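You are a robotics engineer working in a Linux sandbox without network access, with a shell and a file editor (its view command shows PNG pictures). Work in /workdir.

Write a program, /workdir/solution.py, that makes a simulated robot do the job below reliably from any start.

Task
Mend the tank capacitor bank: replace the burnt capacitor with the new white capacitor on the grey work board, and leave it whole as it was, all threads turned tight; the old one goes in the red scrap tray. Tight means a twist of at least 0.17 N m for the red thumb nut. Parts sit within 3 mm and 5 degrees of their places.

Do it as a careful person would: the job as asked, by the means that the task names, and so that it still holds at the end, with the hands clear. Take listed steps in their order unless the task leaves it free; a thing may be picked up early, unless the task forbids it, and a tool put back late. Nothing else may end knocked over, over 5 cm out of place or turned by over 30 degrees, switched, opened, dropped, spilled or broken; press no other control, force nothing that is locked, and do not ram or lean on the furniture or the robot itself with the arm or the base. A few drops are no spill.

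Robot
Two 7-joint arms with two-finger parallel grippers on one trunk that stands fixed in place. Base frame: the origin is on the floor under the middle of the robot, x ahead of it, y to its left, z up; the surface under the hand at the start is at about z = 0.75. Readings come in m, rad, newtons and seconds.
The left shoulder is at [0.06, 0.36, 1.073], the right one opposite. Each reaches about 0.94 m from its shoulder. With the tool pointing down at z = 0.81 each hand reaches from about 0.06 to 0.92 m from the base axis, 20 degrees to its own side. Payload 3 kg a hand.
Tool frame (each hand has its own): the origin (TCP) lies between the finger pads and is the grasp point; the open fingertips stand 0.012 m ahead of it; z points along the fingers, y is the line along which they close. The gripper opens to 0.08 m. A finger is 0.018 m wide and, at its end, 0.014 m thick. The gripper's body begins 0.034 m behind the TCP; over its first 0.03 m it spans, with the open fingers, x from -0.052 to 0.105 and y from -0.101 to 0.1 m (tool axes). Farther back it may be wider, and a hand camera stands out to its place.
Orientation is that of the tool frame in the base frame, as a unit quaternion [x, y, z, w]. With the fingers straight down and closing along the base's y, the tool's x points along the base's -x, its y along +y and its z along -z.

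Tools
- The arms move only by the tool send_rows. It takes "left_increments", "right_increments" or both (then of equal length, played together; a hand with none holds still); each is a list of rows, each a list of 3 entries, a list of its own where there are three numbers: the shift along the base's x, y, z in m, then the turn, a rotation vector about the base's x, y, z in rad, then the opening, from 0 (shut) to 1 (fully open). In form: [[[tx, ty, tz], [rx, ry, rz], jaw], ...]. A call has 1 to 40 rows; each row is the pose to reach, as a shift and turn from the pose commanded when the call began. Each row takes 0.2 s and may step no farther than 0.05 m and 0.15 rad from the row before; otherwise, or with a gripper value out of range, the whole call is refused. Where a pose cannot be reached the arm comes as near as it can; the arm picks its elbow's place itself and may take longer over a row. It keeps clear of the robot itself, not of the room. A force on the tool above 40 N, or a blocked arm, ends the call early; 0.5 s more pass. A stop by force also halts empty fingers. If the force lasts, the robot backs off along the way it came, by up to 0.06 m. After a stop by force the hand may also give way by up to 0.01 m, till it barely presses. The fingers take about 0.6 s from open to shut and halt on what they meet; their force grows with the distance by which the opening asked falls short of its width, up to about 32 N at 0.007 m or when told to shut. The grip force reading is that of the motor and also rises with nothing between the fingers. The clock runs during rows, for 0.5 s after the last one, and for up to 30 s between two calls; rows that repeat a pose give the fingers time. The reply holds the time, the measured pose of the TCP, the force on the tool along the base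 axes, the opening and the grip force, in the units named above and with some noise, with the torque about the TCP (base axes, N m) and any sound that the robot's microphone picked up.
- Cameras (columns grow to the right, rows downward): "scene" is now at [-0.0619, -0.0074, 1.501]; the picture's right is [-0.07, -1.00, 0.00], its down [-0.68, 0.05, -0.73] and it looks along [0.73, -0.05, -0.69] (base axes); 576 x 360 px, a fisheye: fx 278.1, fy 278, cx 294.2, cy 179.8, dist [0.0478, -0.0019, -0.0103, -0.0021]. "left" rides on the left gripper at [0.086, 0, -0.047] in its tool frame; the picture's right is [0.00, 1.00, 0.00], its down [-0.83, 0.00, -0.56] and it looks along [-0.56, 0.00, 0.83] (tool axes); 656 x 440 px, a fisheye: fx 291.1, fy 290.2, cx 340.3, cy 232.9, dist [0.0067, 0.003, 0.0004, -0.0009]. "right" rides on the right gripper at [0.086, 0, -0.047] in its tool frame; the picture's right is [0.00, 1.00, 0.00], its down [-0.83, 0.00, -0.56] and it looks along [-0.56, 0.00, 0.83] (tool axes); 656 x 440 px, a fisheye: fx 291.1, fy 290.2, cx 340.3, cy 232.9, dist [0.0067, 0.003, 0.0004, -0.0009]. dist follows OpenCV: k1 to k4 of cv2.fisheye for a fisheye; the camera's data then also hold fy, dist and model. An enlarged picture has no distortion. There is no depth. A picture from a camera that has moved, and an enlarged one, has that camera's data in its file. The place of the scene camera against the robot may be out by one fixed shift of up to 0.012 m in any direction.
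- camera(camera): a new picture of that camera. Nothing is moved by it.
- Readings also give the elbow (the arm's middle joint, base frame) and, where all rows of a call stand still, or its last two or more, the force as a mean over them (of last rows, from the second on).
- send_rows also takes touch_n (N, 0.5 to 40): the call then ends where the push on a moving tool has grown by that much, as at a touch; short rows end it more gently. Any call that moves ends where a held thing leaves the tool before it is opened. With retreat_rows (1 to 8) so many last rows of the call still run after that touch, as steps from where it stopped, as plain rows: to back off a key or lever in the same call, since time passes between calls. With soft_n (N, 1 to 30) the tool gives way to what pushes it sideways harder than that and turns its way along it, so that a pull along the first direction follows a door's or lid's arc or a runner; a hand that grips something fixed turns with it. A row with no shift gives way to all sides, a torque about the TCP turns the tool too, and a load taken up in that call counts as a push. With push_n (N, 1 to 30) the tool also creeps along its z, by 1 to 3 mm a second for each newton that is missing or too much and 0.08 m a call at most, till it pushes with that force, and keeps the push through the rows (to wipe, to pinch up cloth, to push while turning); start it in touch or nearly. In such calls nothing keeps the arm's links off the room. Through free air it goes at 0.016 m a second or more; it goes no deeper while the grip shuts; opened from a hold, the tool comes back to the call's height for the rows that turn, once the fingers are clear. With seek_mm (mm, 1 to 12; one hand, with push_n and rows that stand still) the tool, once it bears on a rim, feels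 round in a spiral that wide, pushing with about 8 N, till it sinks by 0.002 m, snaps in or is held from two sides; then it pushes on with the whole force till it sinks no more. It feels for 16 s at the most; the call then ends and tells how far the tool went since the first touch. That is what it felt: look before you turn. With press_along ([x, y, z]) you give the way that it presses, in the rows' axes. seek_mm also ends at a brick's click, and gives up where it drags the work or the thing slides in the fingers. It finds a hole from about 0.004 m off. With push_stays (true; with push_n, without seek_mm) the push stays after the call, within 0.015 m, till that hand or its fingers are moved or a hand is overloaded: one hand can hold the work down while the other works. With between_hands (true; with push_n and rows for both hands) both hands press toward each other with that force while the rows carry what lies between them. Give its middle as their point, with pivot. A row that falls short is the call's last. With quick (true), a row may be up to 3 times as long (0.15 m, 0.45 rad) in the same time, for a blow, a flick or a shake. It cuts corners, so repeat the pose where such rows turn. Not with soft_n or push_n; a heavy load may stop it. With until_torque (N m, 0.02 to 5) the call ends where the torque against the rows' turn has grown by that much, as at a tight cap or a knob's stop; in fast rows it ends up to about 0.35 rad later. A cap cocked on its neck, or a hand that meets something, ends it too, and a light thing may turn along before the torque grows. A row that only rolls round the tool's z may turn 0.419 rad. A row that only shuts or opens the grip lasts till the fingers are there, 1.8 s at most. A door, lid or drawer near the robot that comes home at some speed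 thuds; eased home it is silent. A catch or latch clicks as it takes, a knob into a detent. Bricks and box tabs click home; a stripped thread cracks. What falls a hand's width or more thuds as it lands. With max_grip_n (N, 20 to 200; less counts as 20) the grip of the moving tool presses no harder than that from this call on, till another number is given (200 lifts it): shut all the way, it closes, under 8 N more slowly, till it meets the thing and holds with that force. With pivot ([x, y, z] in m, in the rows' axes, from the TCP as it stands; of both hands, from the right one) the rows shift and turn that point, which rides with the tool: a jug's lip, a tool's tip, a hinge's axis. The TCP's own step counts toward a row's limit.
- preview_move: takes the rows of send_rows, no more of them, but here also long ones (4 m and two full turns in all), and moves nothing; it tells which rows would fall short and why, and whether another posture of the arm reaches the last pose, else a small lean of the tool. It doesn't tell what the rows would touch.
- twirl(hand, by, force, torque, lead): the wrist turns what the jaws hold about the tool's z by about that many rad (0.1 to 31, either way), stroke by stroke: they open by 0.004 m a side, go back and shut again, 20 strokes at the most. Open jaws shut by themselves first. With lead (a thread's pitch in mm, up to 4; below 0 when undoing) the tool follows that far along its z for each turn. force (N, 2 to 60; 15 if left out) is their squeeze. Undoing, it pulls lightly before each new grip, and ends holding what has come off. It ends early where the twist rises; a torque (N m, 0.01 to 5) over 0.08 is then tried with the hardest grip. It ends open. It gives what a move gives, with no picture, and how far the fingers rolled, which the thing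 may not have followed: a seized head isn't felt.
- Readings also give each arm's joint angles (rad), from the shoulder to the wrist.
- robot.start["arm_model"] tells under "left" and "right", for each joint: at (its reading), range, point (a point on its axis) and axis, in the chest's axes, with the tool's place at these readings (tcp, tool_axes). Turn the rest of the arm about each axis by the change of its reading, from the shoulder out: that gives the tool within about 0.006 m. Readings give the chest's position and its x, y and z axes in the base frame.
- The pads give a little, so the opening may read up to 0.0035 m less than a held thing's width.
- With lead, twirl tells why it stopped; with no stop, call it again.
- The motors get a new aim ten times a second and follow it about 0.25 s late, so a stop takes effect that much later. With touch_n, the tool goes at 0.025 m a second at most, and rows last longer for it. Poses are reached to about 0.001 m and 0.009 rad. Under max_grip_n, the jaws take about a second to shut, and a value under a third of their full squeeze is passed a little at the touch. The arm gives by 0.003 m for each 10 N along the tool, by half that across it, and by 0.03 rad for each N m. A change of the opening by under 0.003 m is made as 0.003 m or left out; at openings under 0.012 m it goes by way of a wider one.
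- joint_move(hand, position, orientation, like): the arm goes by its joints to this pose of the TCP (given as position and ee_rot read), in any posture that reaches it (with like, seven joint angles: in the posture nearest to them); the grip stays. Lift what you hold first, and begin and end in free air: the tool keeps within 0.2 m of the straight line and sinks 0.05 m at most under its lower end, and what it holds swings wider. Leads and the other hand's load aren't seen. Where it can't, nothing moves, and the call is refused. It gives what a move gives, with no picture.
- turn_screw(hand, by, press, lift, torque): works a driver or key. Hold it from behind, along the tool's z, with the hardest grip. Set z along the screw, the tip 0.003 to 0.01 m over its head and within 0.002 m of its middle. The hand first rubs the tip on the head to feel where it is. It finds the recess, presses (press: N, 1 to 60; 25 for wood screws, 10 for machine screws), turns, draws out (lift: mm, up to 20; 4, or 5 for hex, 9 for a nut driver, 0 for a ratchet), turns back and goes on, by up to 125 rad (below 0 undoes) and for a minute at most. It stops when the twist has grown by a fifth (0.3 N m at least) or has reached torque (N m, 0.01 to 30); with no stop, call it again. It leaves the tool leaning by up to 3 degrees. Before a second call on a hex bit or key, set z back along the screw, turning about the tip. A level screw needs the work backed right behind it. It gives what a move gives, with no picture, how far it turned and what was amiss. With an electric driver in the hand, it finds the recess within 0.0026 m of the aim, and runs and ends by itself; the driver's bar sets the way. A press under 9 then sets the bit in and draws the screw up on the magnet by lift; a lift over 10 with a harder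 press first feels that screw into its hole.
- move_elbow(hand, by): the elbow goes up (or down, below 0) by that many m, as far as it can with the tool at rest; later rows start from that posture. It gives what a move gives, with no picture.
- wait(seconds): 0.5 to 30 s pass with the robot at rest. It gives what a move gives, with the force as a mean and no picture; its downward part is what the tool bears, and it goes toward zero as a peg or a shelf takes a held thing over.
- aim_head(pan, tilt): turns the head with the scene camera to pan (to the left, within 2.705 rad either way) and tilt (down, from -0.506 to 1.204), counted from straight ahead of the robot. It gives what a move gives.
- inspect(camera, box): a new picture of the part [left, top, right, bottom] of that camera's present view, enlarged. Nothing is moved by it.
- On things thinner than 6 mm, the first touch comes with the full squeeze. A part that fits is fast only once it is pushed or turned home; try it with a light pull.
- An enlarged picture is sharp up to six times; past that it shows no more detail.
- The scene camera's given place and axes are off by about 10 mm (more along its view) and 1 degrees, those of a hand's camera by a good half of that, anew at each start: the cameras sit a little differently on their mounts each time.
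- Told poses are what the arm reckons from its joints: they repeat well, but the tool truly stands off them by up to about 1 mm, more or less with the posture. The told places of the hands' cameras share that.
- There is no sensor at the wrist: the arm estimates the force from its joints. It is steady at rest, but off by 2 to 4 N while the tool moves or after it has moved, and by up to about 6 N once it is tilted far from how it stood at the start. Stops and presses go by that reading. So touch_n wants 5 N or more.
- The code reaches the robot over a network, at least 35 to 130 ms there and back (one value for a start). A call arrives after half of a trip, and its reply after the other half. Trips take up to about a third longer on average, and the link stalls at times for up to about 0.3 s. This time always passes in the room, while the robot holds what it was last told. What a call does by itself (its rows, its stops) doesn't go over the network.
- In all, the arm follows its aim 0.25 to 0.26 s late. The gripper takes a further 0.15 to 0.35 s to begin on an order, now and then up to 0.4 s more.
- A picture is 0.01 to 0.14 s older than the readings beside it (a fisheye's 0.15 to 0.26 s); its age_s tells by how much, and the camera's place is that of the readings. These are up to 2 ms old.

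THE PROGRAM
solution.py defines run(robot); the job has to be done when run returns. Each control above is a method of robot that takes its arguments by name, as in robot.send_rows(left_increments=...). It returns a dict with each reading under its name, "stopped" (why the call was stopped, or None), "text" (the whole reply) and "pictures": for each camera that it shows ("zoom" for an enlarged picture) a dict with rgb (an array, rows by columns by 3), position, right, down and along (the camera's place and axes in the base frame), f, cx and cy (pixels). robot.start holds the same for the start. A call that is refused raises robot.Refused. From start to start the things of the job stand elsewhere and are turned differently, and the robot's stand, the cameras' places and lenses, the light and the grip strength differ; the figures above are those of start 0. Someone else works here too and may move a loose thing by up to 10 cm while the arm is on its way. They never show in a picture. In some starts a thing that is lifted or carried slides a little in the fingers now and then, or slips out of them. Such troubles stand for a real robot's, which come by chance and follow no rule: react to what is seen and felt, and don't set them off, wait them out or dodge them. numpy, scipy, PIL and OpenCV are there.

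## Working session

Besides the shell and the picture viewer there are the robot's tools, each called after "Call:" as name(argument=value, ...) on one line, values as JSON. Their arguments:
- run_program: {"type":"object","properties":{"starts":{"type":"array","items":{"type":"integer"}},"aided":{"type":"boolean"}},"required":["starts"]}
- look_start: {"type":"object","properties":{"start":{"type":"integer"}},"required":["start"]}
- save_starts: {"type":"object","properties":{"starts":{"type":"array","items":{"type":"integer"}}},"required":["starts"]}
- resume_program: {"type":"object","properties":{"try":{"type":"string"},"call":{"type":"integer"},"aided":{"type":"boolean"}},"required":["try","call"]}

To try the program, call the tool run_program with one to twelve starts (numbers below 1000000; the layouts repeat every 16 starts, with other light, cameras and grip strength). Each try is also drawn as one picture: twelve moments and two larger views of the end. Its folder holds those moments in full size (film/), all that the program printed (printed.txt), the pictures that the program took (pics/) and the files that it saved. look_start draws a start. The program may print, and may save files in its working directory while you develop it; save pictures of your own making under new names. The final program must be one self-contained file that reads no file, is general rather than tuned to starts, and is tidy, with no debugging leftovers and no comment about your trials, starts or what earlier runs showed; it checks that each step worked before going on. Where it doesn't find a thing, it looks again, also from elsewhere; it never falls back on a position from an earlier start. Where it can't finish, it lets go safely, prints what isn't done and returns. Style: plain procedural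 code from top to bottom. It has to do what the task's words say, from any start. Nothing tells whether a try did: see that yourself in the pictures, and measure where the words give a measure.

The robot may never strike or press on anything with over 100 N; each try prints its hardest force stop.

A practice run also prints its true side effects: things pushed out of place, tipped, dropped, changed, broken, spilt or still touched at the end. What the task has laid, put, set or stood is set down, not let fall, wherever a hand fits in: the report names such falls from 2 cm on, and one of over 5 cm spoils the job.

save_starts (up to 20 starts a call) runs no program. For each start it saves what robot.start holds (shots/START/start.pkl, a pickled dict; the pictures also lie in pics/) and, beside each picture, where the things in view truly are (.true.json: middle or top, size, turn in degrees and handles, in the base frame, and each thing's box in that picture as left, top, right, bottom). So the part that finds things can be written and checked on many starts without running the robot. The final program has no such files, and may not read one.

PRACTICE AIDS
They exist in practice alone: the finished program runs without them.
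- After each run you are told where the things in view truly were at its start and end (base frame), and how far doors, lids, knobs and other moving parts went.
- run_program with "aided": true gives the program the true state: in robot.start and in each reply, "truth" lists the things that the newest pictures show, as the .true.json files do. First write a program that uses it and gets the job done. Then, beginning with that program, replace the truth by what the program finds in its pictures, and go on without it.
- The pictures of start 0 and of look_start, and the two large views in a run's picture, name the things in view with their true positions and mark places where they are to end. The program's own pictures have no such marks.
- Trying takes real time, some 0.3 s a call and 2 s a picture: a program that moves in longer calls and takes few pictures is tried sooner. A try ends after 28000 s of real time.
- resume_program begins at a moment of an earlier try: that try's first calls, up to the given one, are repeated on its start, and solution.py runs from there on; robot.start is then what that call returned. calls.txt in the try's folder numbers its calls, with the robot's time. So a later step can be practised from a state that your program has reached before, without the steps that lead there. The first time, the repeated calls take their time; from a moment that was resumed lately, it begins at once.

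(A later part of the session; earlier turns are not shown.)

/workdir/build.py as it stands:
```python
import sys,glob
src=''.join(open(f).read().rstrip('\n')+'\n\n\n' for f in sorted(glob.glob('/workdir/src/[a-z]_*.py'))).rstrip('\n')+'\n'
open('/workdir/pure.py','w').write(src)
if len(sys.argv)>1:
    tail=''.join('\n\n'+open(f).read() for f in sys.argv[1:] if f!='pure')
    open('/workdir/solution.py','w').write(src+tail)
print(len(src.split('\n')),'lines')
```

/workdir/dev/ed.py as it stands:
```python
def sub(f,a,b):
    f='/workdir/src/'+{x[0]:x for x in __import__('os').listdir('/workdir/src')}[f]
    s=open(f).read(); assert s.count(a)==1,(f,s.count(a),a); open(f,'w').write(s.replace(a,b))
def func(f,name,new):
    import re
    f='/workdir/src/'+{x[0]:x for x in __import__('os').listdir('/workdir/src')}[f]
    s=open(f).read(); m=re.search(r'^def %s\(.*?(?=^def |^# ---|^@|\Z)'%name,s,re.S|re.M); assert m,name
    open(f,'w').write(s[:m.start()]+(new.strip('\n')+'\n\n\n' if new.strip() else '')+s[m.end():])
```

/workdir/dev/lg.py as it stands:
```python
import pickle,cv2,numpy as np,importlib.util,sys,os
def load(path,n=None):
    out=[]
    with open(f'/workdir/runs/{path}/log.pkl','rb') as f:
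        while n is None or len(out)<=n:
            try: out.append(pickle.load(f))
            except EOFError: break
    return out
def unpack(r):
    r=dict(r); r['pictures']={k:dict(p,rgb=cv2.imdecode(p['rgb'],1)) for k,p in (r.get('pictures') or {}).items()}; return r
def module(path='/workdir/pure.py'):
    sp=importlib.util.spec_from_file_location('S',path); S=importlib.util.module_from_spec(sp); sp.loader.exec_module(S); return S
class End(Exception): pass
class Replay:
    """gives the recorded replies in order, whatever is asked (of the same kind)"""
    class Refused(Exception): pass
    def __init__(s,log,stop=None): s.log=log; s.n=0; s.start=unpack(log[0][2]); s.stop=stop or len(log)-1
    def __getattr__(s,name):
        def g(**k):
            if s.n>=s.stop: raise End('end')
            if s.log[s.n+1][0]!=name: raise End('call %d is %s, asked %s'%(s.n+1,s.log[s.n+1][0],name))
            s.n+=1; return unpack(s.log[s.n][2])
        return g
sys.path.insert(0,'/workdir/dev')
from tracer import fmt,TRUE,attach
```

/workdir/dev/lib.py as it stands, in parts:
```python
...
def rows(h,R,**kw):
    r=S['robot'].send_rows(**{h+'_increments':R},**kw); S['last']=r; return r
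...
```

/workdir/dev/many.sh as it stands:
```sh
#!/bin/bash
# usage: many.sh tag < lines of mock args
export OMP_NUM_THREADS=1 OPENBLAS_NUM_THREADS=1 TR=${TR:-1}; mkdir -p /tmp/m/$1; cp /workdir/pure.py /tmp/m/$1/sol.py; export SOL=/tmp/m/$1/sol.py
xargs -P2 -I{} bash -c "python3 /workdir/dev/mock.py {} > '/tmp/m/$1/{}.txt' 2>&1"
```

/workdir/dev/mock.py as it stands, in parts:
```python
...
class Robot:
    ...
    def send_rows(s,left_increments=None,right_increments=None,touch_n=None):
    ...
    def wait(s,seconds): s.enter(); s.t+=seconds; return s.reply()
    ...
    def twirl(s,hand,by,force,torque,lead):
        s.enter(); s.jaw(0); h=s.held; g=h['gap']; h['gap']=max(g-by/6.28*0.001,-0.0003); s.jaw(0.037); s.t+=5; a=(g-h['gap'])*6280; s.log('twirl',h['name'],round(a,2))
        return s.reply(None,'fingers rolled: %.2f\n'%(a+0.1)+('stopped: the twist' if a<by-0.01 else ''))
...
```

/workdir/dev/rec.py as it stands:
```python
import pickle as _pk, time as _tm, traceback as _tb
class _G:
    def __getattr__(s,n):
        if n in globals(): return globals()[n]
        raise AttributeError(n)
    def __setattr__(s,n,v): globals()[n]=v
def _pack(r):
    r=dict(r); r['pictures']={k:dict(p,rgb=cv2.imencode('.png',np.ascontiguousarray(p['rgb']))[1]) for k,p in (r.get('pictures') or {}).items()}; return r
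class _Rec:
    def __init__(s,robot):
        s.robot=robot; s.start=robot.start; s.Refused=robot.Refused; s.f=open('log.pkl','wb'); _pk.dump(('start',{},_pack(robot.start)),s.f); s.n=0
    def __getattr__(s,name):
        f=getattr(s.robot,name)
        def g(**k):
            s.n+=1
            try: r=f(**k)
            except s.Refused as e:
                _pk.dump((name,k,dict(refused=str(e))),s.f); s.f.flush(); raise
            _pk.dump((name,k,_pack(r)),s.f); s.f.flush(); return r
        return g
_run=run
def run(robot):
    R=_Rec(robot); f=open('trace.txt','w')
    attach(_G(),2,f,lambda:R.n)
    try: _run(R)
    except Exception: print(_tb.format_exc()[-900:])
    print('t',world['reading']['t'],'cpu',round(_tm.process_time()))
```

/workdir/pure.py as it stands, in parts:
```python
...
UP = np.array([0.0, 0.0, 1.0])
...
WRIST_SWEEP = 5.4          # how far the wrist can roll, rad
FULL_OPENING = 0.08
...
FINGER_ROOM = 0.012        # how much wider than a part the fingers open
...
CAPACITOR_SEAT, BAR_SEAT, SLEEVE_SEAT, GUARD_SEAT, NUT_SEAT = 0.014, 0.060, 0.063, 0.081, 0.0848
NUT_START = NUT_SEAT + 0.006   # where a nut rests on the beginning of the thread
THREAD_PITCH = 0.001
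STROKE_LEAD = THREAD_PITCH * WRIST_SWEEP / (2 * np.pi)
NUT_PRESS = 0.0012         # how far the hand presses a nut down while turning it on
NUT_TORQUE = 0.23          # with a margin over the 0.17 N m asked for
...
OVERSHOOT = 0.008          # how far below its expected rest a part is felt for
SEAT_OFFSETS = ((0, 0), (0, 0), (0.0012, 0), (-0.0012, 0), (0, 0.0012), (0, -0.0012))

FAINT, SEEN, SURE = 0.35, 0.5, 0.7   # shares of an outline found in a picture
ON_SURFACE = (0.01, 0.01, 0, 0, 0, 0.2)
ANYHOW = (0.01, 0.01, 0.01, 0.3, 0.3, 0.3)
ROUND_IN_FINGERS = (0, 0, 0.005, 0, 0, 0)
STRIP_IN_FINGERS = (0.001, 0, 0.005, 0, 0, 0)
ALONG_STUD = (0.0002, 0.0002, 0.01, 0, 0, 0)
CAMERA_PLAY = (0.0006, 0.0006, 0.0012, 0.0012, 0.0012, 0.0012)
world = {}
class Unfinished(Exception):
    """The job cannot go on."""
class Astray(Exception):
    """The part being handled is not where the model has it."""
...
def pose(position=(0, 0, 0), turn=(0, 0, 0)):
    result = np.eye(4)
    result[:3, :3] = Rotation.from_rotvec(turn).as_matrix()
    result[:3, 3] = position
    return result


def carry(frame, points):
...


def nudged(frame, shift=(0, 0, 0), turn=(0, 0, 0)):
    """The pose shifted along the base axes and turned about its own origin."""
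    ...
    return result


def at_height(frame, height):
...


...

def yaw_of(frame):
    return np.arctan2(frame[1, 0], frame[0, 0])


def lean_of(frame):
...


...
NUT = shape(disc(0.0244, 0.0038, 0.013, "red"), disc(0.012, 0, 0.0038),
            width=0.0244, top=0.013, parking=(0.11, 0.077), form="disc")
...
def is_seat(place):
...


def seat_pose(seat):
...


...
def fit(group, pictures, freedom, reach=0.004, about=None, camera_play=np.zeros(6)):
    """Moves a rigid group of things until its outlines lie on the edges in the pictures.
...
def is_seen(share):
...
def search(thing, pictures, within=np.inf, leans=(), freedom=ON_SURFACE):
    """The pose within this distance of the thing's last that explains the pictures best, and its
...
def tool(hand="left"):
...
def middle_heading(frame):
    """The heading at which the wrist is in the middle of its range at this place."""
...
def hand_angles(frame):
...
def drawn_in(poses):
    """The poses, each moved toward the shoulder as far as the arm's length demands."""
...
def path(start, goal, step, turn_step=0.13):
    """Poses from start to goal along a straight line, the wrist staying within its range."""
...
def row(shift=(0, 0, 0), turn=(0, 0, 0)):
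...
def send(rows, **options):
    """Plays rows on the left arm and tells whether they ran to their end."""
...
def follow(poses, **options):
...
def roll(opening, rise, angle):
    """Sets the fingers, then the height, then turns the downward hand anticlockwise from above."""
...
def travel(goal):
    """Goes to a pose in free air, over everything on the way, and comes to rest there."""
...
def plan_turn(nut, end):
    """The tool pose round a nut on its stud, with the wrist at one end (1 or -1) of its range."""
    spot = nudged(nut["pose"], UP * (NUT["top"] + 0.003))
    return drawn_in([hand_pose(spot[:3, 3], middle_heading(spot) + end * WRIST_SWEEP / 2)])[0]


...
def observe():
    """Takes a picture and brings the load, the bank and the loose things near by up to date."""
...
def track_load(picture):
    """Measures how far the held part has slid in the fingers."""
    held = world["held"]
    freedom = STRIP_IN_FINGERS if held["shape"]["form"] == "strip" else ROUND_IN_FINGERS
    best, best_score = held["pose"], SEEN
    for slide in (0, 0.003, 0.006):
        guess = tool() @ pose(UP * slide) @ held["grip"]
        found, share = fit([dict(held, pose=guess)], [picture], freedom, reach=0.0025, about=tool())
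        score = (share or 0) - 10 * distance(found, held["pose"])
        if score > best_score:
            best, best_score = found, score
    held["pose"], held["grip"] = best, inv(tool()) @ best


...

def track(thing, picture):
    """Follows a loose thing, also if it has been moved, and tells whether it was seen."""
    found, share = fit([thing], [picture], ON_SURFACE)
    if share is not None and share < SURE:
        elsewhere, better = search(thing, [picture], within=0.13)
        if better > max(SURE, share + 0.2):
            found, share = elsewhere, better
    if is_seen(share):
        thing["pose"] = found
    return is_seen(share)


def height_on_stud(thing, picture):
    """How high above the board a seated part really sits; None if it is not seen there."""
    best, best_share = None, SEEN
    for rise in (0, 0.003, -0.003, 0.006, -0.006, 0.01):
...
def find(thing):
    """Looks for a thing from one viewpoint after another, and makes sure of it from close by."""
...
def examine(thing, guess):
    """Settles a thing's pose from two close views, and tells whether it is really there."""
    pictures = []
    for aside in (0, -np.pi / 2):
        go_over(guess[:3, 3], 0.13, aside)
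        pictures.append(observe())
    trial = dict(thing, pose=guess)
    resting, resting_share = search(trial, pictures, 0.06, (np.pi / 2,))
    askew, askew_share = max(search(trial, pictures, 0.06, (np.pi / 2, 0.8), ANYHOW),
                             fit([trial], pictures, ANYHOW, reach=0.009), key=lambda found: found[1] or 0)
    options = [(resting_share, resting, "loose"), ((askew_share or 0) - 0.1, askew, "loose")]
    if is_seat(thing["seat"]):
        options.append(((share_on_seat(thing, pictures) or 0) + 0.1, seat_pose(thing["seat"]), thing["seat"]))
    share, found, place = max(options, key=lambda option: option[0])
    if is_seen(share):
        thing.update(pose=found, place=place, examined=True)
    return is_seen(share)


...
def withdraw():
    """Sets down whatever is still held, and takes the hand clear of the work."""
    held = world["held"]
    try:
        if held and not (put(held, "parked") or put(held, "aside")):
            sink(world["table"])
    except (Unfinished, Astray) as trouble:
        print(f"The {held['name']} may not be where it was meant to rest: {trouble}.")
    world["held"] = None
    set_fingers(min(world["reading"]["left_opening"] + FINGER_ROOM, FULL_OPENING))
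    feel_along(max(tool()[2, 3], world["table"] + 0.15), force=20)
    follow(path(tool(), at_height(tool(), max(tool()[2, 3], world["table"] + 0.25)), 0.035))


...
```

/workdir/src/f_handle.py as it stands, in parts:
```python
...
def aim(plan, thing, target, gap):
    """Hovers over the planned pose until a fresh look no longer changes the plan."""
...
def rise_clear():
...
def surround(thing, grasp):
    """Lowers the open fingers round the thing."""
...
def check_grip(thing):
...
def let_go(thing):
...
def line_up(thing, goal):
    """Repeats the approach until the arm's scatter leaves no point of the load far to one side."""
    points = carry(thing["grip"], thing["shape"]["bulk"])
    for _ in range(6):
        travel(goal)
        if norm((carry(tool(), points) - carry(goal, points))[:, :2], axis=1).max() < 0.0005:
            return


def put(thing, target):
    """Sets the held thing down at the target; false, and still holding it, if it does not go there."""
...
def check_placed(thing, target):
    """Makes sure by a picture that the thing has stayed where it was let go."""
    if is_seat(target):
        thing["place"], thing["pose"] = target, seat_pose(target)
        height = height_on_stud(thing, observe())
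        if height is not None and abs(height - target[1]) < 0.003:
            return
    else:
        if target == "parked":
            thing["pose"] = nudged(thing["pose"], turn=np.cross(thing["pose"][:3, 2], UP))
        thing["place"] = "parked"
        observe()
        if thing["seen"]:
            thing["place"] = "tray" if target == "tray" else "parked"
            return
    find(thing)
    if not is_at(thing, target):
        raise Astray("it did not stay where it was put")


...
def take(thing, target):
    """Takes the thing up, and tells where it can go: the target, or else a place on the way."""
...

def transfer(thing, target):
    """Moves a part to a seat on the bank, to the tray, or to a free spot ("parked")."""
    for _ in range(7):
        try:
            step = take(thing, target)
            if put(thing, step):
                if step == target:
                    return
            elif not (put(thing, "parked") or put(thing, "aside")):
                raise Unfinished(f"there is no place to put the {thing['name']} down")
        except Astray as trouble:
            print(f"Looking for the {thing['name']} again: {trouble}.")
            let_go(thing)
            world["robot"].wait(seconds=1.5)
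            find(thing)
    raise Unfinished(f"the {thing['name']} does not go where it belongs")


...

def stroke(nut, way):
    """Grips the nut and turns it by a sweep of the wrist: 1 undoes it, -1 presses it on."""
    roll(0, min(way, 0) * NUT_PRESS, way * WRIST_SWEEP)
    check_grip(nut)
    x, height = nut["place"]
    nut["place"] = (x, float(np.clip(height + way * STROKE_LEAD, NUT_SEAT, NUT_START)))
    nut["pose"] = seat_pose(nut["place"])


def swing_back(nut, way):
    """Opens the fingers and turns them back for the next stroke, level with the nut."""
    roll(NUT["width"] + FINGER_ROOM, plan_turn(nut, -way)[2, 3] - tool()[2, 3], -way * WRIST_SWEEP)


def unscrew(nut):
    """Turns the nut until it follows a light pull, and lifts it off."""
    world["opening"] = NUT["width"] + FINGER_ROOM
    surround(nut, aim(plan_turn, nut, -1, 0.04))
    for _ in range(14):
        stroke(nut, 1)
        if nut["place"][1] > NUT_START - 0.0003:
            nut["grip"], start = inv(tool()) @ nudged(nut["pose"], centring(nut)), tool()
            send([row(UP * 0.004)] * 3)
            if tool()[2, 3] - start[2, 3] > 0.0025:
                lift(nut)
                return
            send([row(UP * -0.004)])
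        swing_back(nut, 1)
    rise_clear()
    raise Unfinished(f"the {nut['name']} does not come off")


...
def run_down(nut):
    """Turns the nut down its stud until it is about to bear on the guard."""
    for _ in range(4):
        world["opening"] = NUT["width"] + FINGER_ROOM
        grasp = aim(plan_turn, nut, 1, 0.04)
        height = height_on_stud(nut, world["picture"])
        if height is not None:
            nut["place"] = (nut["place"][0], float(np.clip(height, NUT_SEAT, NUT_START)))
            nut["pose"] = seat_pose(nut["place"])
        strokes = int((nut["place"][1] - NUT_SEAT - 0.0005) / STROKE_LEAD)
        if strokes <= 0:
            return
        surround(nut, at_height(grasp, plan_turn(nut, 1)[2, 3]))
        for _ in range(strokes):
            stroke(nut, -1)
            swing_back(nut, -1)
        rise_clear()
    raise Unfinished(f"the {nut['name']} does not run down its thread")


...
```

```bash
cd /workdir && cat > /tmp/e1.py <<'EOF'
exec(open('/workdir/dev/ed.py').read())
sub('a','''ROUND_IN_FINGERS = (0, 0, 0.005, 0, 0, 0)
STRIP_IN_FINGERS = (0.001, 0, 0.005, 0, 0, 0)
''','''IN_FINGERS = (0, 0, 0.005, 0, 0, 0)
''')
sub('a','SEAT_OFFSETS = ((0, 0), (0, 0), (0.0012, 0), (-0.0012, 0), (0, 0.0012), (0, -0.0012))',
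 'SEAT_OFFSETS = ((0, 0), (-0.0014, 0), (0.0014, 0), (0, 0.0012), (0, -0.0012), (-0.0028, 0), (0.0028, 0))')
sub('a','''STROKE_LEAD = THREAD_PITCH * WRIST_SWEEP / (2 * np.pi)
''','''LEAD_PER_RAD = THREAD_PITCH / (2 * np.pi)
SHORT_STROKE = 1.3         # enough to take a snug nut to the twist at which the pads slip, rad
''')
sub('a','''def yaw_of(frame):''','''def sideways(kind, first, second):
    """How far any point of a thing of this kind moves sideways between two poses."""
    return norm((carry(first, kind["bulk"]) - carry(second, kind["bulk"]))[:, :2], axis=1).max()


def yaw_of(frame):''')
sub('e','''    freedom = STRIP_IN_FINGERS if held["shape"]["form"] == "strip" else ROUND_IN_FINGERS
''','')
sub('e','[picture], freedom, reach=0.0025, about=tool())','[picture], IN_FINGERS, reach=0.0025, about=tool())')
func('e','track','''
def track(thing, picture):
    """Follows a loose thing, also if it has been moved, and tells whether it was seen.

    Where the hand has parked a thing is known better than a picture shows it, unless it has moved.
    """
    found, share = fit([thing], [picture], ON_SURFACE)
    if share is not None and share < SURE:
        elsewhere, better = search(thing, [picture], within=0.13)
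        if better > max(SURE, share + 0.2):
            found, share = elsewhere, better
    if is_seen(share) and (thing["place"] == "loose" or sideways(thing["shape"], found, thing["pose"]) > 0.003):
        thing["pose"], thing["place"] = found, "loose"
    return is_seen(share)
''')
sub('e','options = [(resting_share, resting, "loose"), ((askew_share or 0) - 0.1, askew, "loose")]','options = [(resting_share, resting, "parked"), ((askew_share or 0) - 0.1, askew, "parked")]')
sub('f','''    points = carry(thing["grip"], thing["shape"]["bulk"])
    for _ in range(6):
        travel(goal)
        if norm((carry(tool(), points) - carry(goal, points))[:, :2], axis=1).max() < 0.0005:
''','''    for _ in range(6):
        travel(goal)
        if sideways(thing["shape"], thing["pose"], goal @ thing["grip"]) < 0.0005:
''')
sub('f','''        if target == "parked":
            thing["pose"] = nudged(thing["pose"], turn=np.cross(thing["pose"][:3, 2], UP))
        thing["place"] = "parked"
        observe()
        if thing["seen"]:
            thing["place"] = "tray" if target == "tray" else "parked"
            return
''','''        thing["place"] = "parked" if lean_of(thing["pose"]) < 0.1 else "loose"
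        if target == "parked":
            thing["pose"] = nudged(thing["pose"], turn=np.cross(thing["pose"][:3, 2], UP))
        observe()
        if thing["seen"]:
            return
''')
func('f','transfer','''
def transfer(thing, target):
    """Moves a part to a seat on the bank, to the tray, or to a free spot ("parked")."""
    while True:
        step = take(thing, target)
        if put(thing, step):
            if step == target:
                return
        else:
            if not (put(thing, "parked") or put(thing, "aside")):
                raise Unfinished(f"there is no place to put the {thing['name']} down")
            raise Astray("it does not go where it belongs")
''') if False else None
sub('f','''            elif not (put(thing, "parked") or put(thing, "aside")):
                raise Unfinished(f"there is no place to put the {thing['name']} down")
        except Astray as trouble:
            print(f"Looking for the {thing['name']} again: {trouble}.")
            let_go(thing)
            world["robot"].wait(seconds=1.5)
            find(thing)
    raise Unfinished(f"the {thing['name']} does not go where it belongs")
''','''            elif put(thing, "parked") or put(thing, "aside"):
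                find(thing)
            else:
                raise Unfinished(f"there is no place to put the {thing['name']} down")
        except Astray as trouble:
            recover(thing, trouble)
    raise Unfinished(f"the {thing['name']} does not go where it belongs")


def recover(thing, trouble):
    """Lets go, and finds out where the thing is now."""
    print(f"Looking for the {thing['name']} again: {trouble}.")
    let_go(thing)
    world["robot"].wait(seconds=1.5)
    observe()
    if not is_seat(thing["place"]) or height_on_stud(thing, observe()) is None:
        find(thing)
''')
s=open('/workdir/src/f_handle.py').read()
i=s.index('def stroke(nut, way):'); j=s.index('def swing_back')
s=s[:i]+'''def stroke(nut, angle):
    """Grips the nut and turns it with the wrist: above 0 undoes it, below 0 presses it on."""
    roll(0, -NUT_PRESS * (angle < 0), angle)
    check_grip(nut)
    x, height = nut["place"]
    nut["place"] = (x, float(np.clip(height + angle * LEAD_PER_RAD, NUT_SEAT, NUT_START)))
    nut["pose"] = seat_pose(nut["place"])


'''+s[j:]
open('/workdir/src/f_handle.py','w').write(s)
sub('f','        stroke(nut, 1)\n','        stroke(nut, WRIST_SWEEP)\n')
sub('f','strokes = int((nut["place"][1] - NUT_SEAT - 0.0005) / STROKE_LEAD)','strokes = int((nut["place"][1] - NUT_SEAT - 0.0005) / (WRIST_SWEEP * LEAD_PER_RAD))')
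sub('f','''            stroke(nut, -1)
            swing_back(nut, -1)''','''            stroke(nut, -WRIST_SWEEP)
            swing_back(nut, -1)''')
EOF
python3 /tmp/e1.py; sed -n '/^def stroke/,$p' src/f_handle.py; grep -n '"tray"' src/*.py
```

```text
def stroke(nut, angle):
    """Grips the nut and turns it with the wrist: above 0 undoes it, below 0 presses it on."""
    roll(0, -NUT_PRESS * (angle < 0), angle)
    check_grip(nut)
    x, height = nut["place"]
    nut["place"] = (x, float(np.clip(height + angle * LEAD_PER_RAD, NUT_SEAT, NUT_START)))
    nut["pose"] = seat_pose(nut["place"])


def swing_back(nut, way):
    """Opens the fingers and turns them back for the next stroke, level with the nut."""
    roll(NUT["width"] + FINGER_ROOM, plan_turn(nut, -way)[2, 3] - tool()[2, 3], -way * WRIST_SWEEP)


def unscrew(nut):
    """Turns the nut until it follows a light pull, and lifts it off."""
    world["opening"] = NUT["width"] + FINGER_ROOM
    surround(nut, aim(plan_turn, nut, -1, 0.04))
    for _ in range(14):
        stroke(nut, WRIST_SWEEP)
        if nut["place"][1] > NUT_START - 0.0003:
            nut["grip"], start = inv(tool()) @ nudged(nut["pose"], centring(nut)), tool()
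            send([row(UP * 0.004)] * 3)
            if tool()[2, 3] - start[2, 3] > 0.0025:
                lift(nut)
                return
            send([row(UP * -0.004)])
        swing_back(nut, 1)
    rise_clear()
    raise Unfinished(f"the {nut['name']} does not come off")


def centring(nut):
    return (tool() - nut["pose"])[:3, 3] * (1, 1, 0)


def run_down(nut):
    """Turns the nut down its stud until it is about to bear on the guard."""
    for _ in range(4):
        world["opening"] = NUT["width"] + FINGER_ROOM
        grasp = aim(plan_turn, nut, 1, 0.04)
        height = height_on_stud(nut, world["picture"])
        if height is not None:
            nut["place"] = (nut["place"][0], float(np.clip(height, NUT_SEAT, NUT_START)))
            nut["pose"] = seat_pose(nut["place"])
        strokes = int((nut["place"][1] - NUT_SEAT - 0.0005) / (WRIST_SWEEP * LEAD_PER_RAD))
        if strokes <= 0:
            return
        surround(nut, at_height(grasp, plan_turn(nut, 1)[2, 3]))
        for _ in range(strokes):
            stroke(nut, -WRIST_SWEEP)
            swing_back(nut, -1)
        rise_clear()
    raise Unfinished(f"the {nut['name']} does not run down its thread")


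def tighten(nut):
    """Turns the nut until it no longer gives under the twist asked for."""
    world["opening"] = NUT["width"] + FINGER_ROOM
    surround(nut, aim(plan_turn, nut, 1, 0.04))
    for _ in range(6):
        stroke(nut, -1)
        roll(NUT["width"] + FINGER_ROOM, plan_turn(nut, 1)[2, 3] - tool()[2, 3], WRIST_SWEEP / 2)
        reply = world["reading"] = world["robot"].twirl(
            hand="left", by=1.5, force=60, torque=NUT_TORQUE, lead=THREAD_PITCH * 1000)
        rolled = re.search(r"fingers rolled: (\S+)", reply["text"])
        if "stopped:" in reply["text"] and rolled and abs(float(rolled[1])) < 0.3:
            rise_clear()
            return
        roll(NUT["width"] + FINGER_ROOM, 0, hand_angles(plan_turn(nut, 1))[0] - hand_angles(tool())[0])
    rise_clear()
    raise Unfinished(f"the {nut['name']} does not get tight")


src/d_plan.py:64:    if target == "tray":
src/d_plan.py:66:        return [carry(world["tray"]["pose"], (x, y, 0.004)) for x, y in steps]
src/f_handle.py:83:        if target == "tray" and not is_sure_of(world["tray"]):
src/f_handle.py:84:            find(world["tray"])
src/f_handle.py:120:    if target == "tray":
src/f_handle.py:121:        return np.abs(carry(inv(world["tray"]["pose"]), thing["pose"][:3, 3])).max() < 0.045
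src/g_run.py:101:    world["tray"] = add_thing("scrap tray", TRAY)
src/g_run.py:115:    spot(world["tray"], pictures)
src/g_run.py:125:    transfer(burnt, "tray")
```

```bash
cd /workdir && cat > /tmp/e2.py <<'EOF'
exec(open('/workdir/dev/ed.py').read())
sub('f','''    observe()
    if not is_seat(thing["place"]) or height_on_stud(thing, observe()) is None:''','''    if not is_seat(thing["place"]) or height_on_stud(thing, observe()) is None:''')
func('f','swing_back','''
def swing_back(nut, end):
    """Opens the fingers and turns them to where the next stroke begins, level with the nut."""
    goal = plan_turn(nut, end)
    roll(NUT["width"] + FINGER_ROOM, goal[2, 3] - tool()[2, 3], hand_angles(goal)[0] - hand_angles(tool())[0])
''')
sub('f','''            send([row(UP * -0.004)])
        swing_back(nut, 1)''','''            send([row(UP * -0.004)])
        swing_back(nut, -1)''')
sub('f','''            stroke(nut, -WRIST_SWEEP)
            swing_back(nut, -1)''','''            stroke(nut, -WRIST_SWEEP)
            swing_back(nut, 1)''')
func('f','tighten','''
def tighten(nut):
    """Turns the nut until it no longer gives under the twist asked for."""
    world["opening"] = NUT["width"] + FINGER_ROOM
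    surround(nut, aim(plan_turn, nut, 0.3, 0.04))
    for _ in range(8):
        stroke(nut, -SHORT_STROKE)
        swing_back(nut, 0.3)
        reply = world["reading"] = world["robot"].twirl(
            hand="left", by=4.5, force=60, torque=NUT_TORQUE, lead=THREAD_PITCH * 1000)
        rolled = re.search(r"fingers rolled: (\\S+)", reply["text"])
        if "stopped:" in reply["text"] and rolled and abs(float(rolled[1])) < 0.15:
            rise_clear()
            return
        swing_back(nut, 0.3)
    rise_clear()
    raise Unfinished(f"the {nut['name']} does not get tight")


def persist(step, nut):
    """Repeats a step on a nut for as long as it goes astray."""
    for _ in range(4):
        try:
            step(nut)
            return
        except Astray as trouble:
            recover(nut, trouble)
            if not is_seat(nut["place"]):
                transfer(nut, nut["seat"])
    raise Unfinished(f"the {nut['name']} cannot be turned")
''')
sub('g','''        run_down(nut)
    for nut in nuts[::-1] * 2:
        tighten(nut)
''','''        persist(run_down, nut)
    for nut in (nuts[1], nuts[0], nuts[1]):
        persist(tighten, nut)
''')
sub('g','''    transfer(burnt, "tray")
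''','''    transfer(burnt, "tray")
    burnt["place"] = "scrapped"
''')
sub('d','''with the wrist at one end (1 or -1) of its range."""''','''with the wrist this far (-1 to 1) along its range."""''')
EOF
python3 /tmp/e2.py; python3 build.py; cd dev; python3 - <<'EOF'
from lg import *
import re
from scipy.spatial.transform import Rotation as Rot
S=module()
L=load('016_start43')
for i in list(range(14,32))+list(range(279,290)):
    n,k,r=L[i]
    if n in('send_rows','twirl'):
        T=S.pose(r['left_position'],Rot.from_quat(r['left_ee_rot']).as_rotvec())
        print(i,n,round(S.hand_angles(T)[0]-S.middle_heading(T),2),r['left_joint angles'][6])
EOF
```

```text
1355 lines
14 send_rows 0.58 -0.187
15 send_rows -2.2 -2.779
16 send_rows -2.7 -3.25
18 send_rows -2.7 -3.257
19 send_rows -2.7 -3.25
20 send_rows 2.7 1.749
21 send_rows -2.71 -3.253
22 send_rows 2.7 1.756
23 send_rows -2.71 -3.248
24 send_rows 2.7 1.756
25 send_rows -2.71 -3.255
26 send_rows 2.7 1.754
27 send_rows -2.71 -3.253
28 send_rows 2.7 1.747
29 send_rows -2.71 -3.26
30 send_rows 2.7 1.751
31 send_rows -2.71 -3.253
279 send_rows 2.7 1.787
280 send_rows 2.7 1.785
281 send_rows -2.7 -3.412
282 send_rows 0.01 -0.801
283 twirl -0.07 -0.88
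284 send_rows 2.7 1.78
285 send_rows -2.69 -3.41
286 send_rows 0.0 -0.812
287 twirl -0.02 -0.826
288 send_rows -0.01 -0.827
289 send_rows 2.7 1.745
```

```bash
cd /workdir && cat > dev/dropper.py <<'EOF'
_rng=np.random.default_rng(); _lift=lift; _send=send; _due={}
def lift(thing):
    _lift(thing)
    _due.clear()
    if thing['name'] not in _done.get('names',()) and _rng.random()<0.5: _due.update(rows=int(_rng.integers(1,11)))
_done={}
def send(rows,**options):
    if _due and world['held'] and not options:
        k=_due['rows']
        if k>len(rows): _due['rows']-=len(rows)
        else:
            _due.clear(); h=world['held']; o=(h['shape']['width']+0.008)/FULL_OPENING
            k=max(k-1,0); rows=[[r[0],r[1],r[2] if i<k else o] for i,r in enumerate(rows[:k+2])]
            world['reading']=world['robot'].send_rows(left_increments=rows)
            print('DROP',h['name'],'t',world['reading']['t'])
            return _send([row(UP*0.0)])
    return _send(rows,**options)
EOF
cat build.py; printf '0 1\n5 2 slide\n' | dev/many.sh g; tail -n 4 /tmp/m/g/*.txt
```

```text
import sys,glob
src=''.join(open(f).read().rstrip('\n')+'\n\n\n' for f in sorted(glob.glob('/workdir/src/[a-z]_*.py'))).rstrip('\n')+'\n'
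open('/workdir/pure.py','w').write(src)
if len(sys.argv)>1:
    tail=''.join('\n\n'+open(f).read() for f in sys.argv[1:] if f!='pure')
    open('/workdir/solution.py','w').write(src+tail)
print(len(src.split('\n')),'lines')
==> /tmp/m/g/0 1.txt <==
The bank is mended.
 691.0  > withdraw
   [mock 695] OUT OF REACH [0.823 0.115 0.967] [-0.35 -0.   -0.  ]
VERDICT ok t 695 own cpu 12 pictures 59

==> /tmp/m/g/5 2 slide.txt <==
The bank is mended.
 677.1  > withdraw
   [mock 681] OUT OF REACH [0.823 0.116 0.966] [-0.35 -0.    0.  ]
VERDICT ok t 681 own cpu 11 pictures 56
```

```bash
cd /workdir && python3 - <<'EOF'
exec(open('/workdir/dev/ed.py').read())
sub('g','for nut in (nuts[1], nuts[0], nuts[1]):','for nut in nuts + nuts[:1]:')
sub('g','''    follow(path(tool(), at_height(tool(), max(tool()[2, 3], world["table"] + 0.25)), 0.035))''','''    follow(drawn_in(path(tool(), at_height(tool(), max(tool()[2, 3], world["table"] + 0.25)), 0.035)))''')
EOF
python3 build.py dev/tracer.py dev/dropper.py dev/rec.py; cp pure.py dev/v017.py; printf '3 1\n' | dev/many.sh g; tail -n 12 '/tmp/m/g/3 1.txt'
```

```text
1355 lines
   [mock 608] twirl nut0 4.5
   [mock 620] twirl nut0 0.08
   [mock 631] twirl nut0 0.0
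 632.4  > tighten nut 2
   [mock 648] twirl nut1 4.5
   [mock 659] twirl nut1 0.08
   [mock 671] twirl nut1 0.0
 672.0  > tighten nut 1
   [mock 688] twirl nut0 0.0
The bank is mended.
 688.7  > withdraw
VERDICT ok t 693 own cpu 11 pictures 56
```

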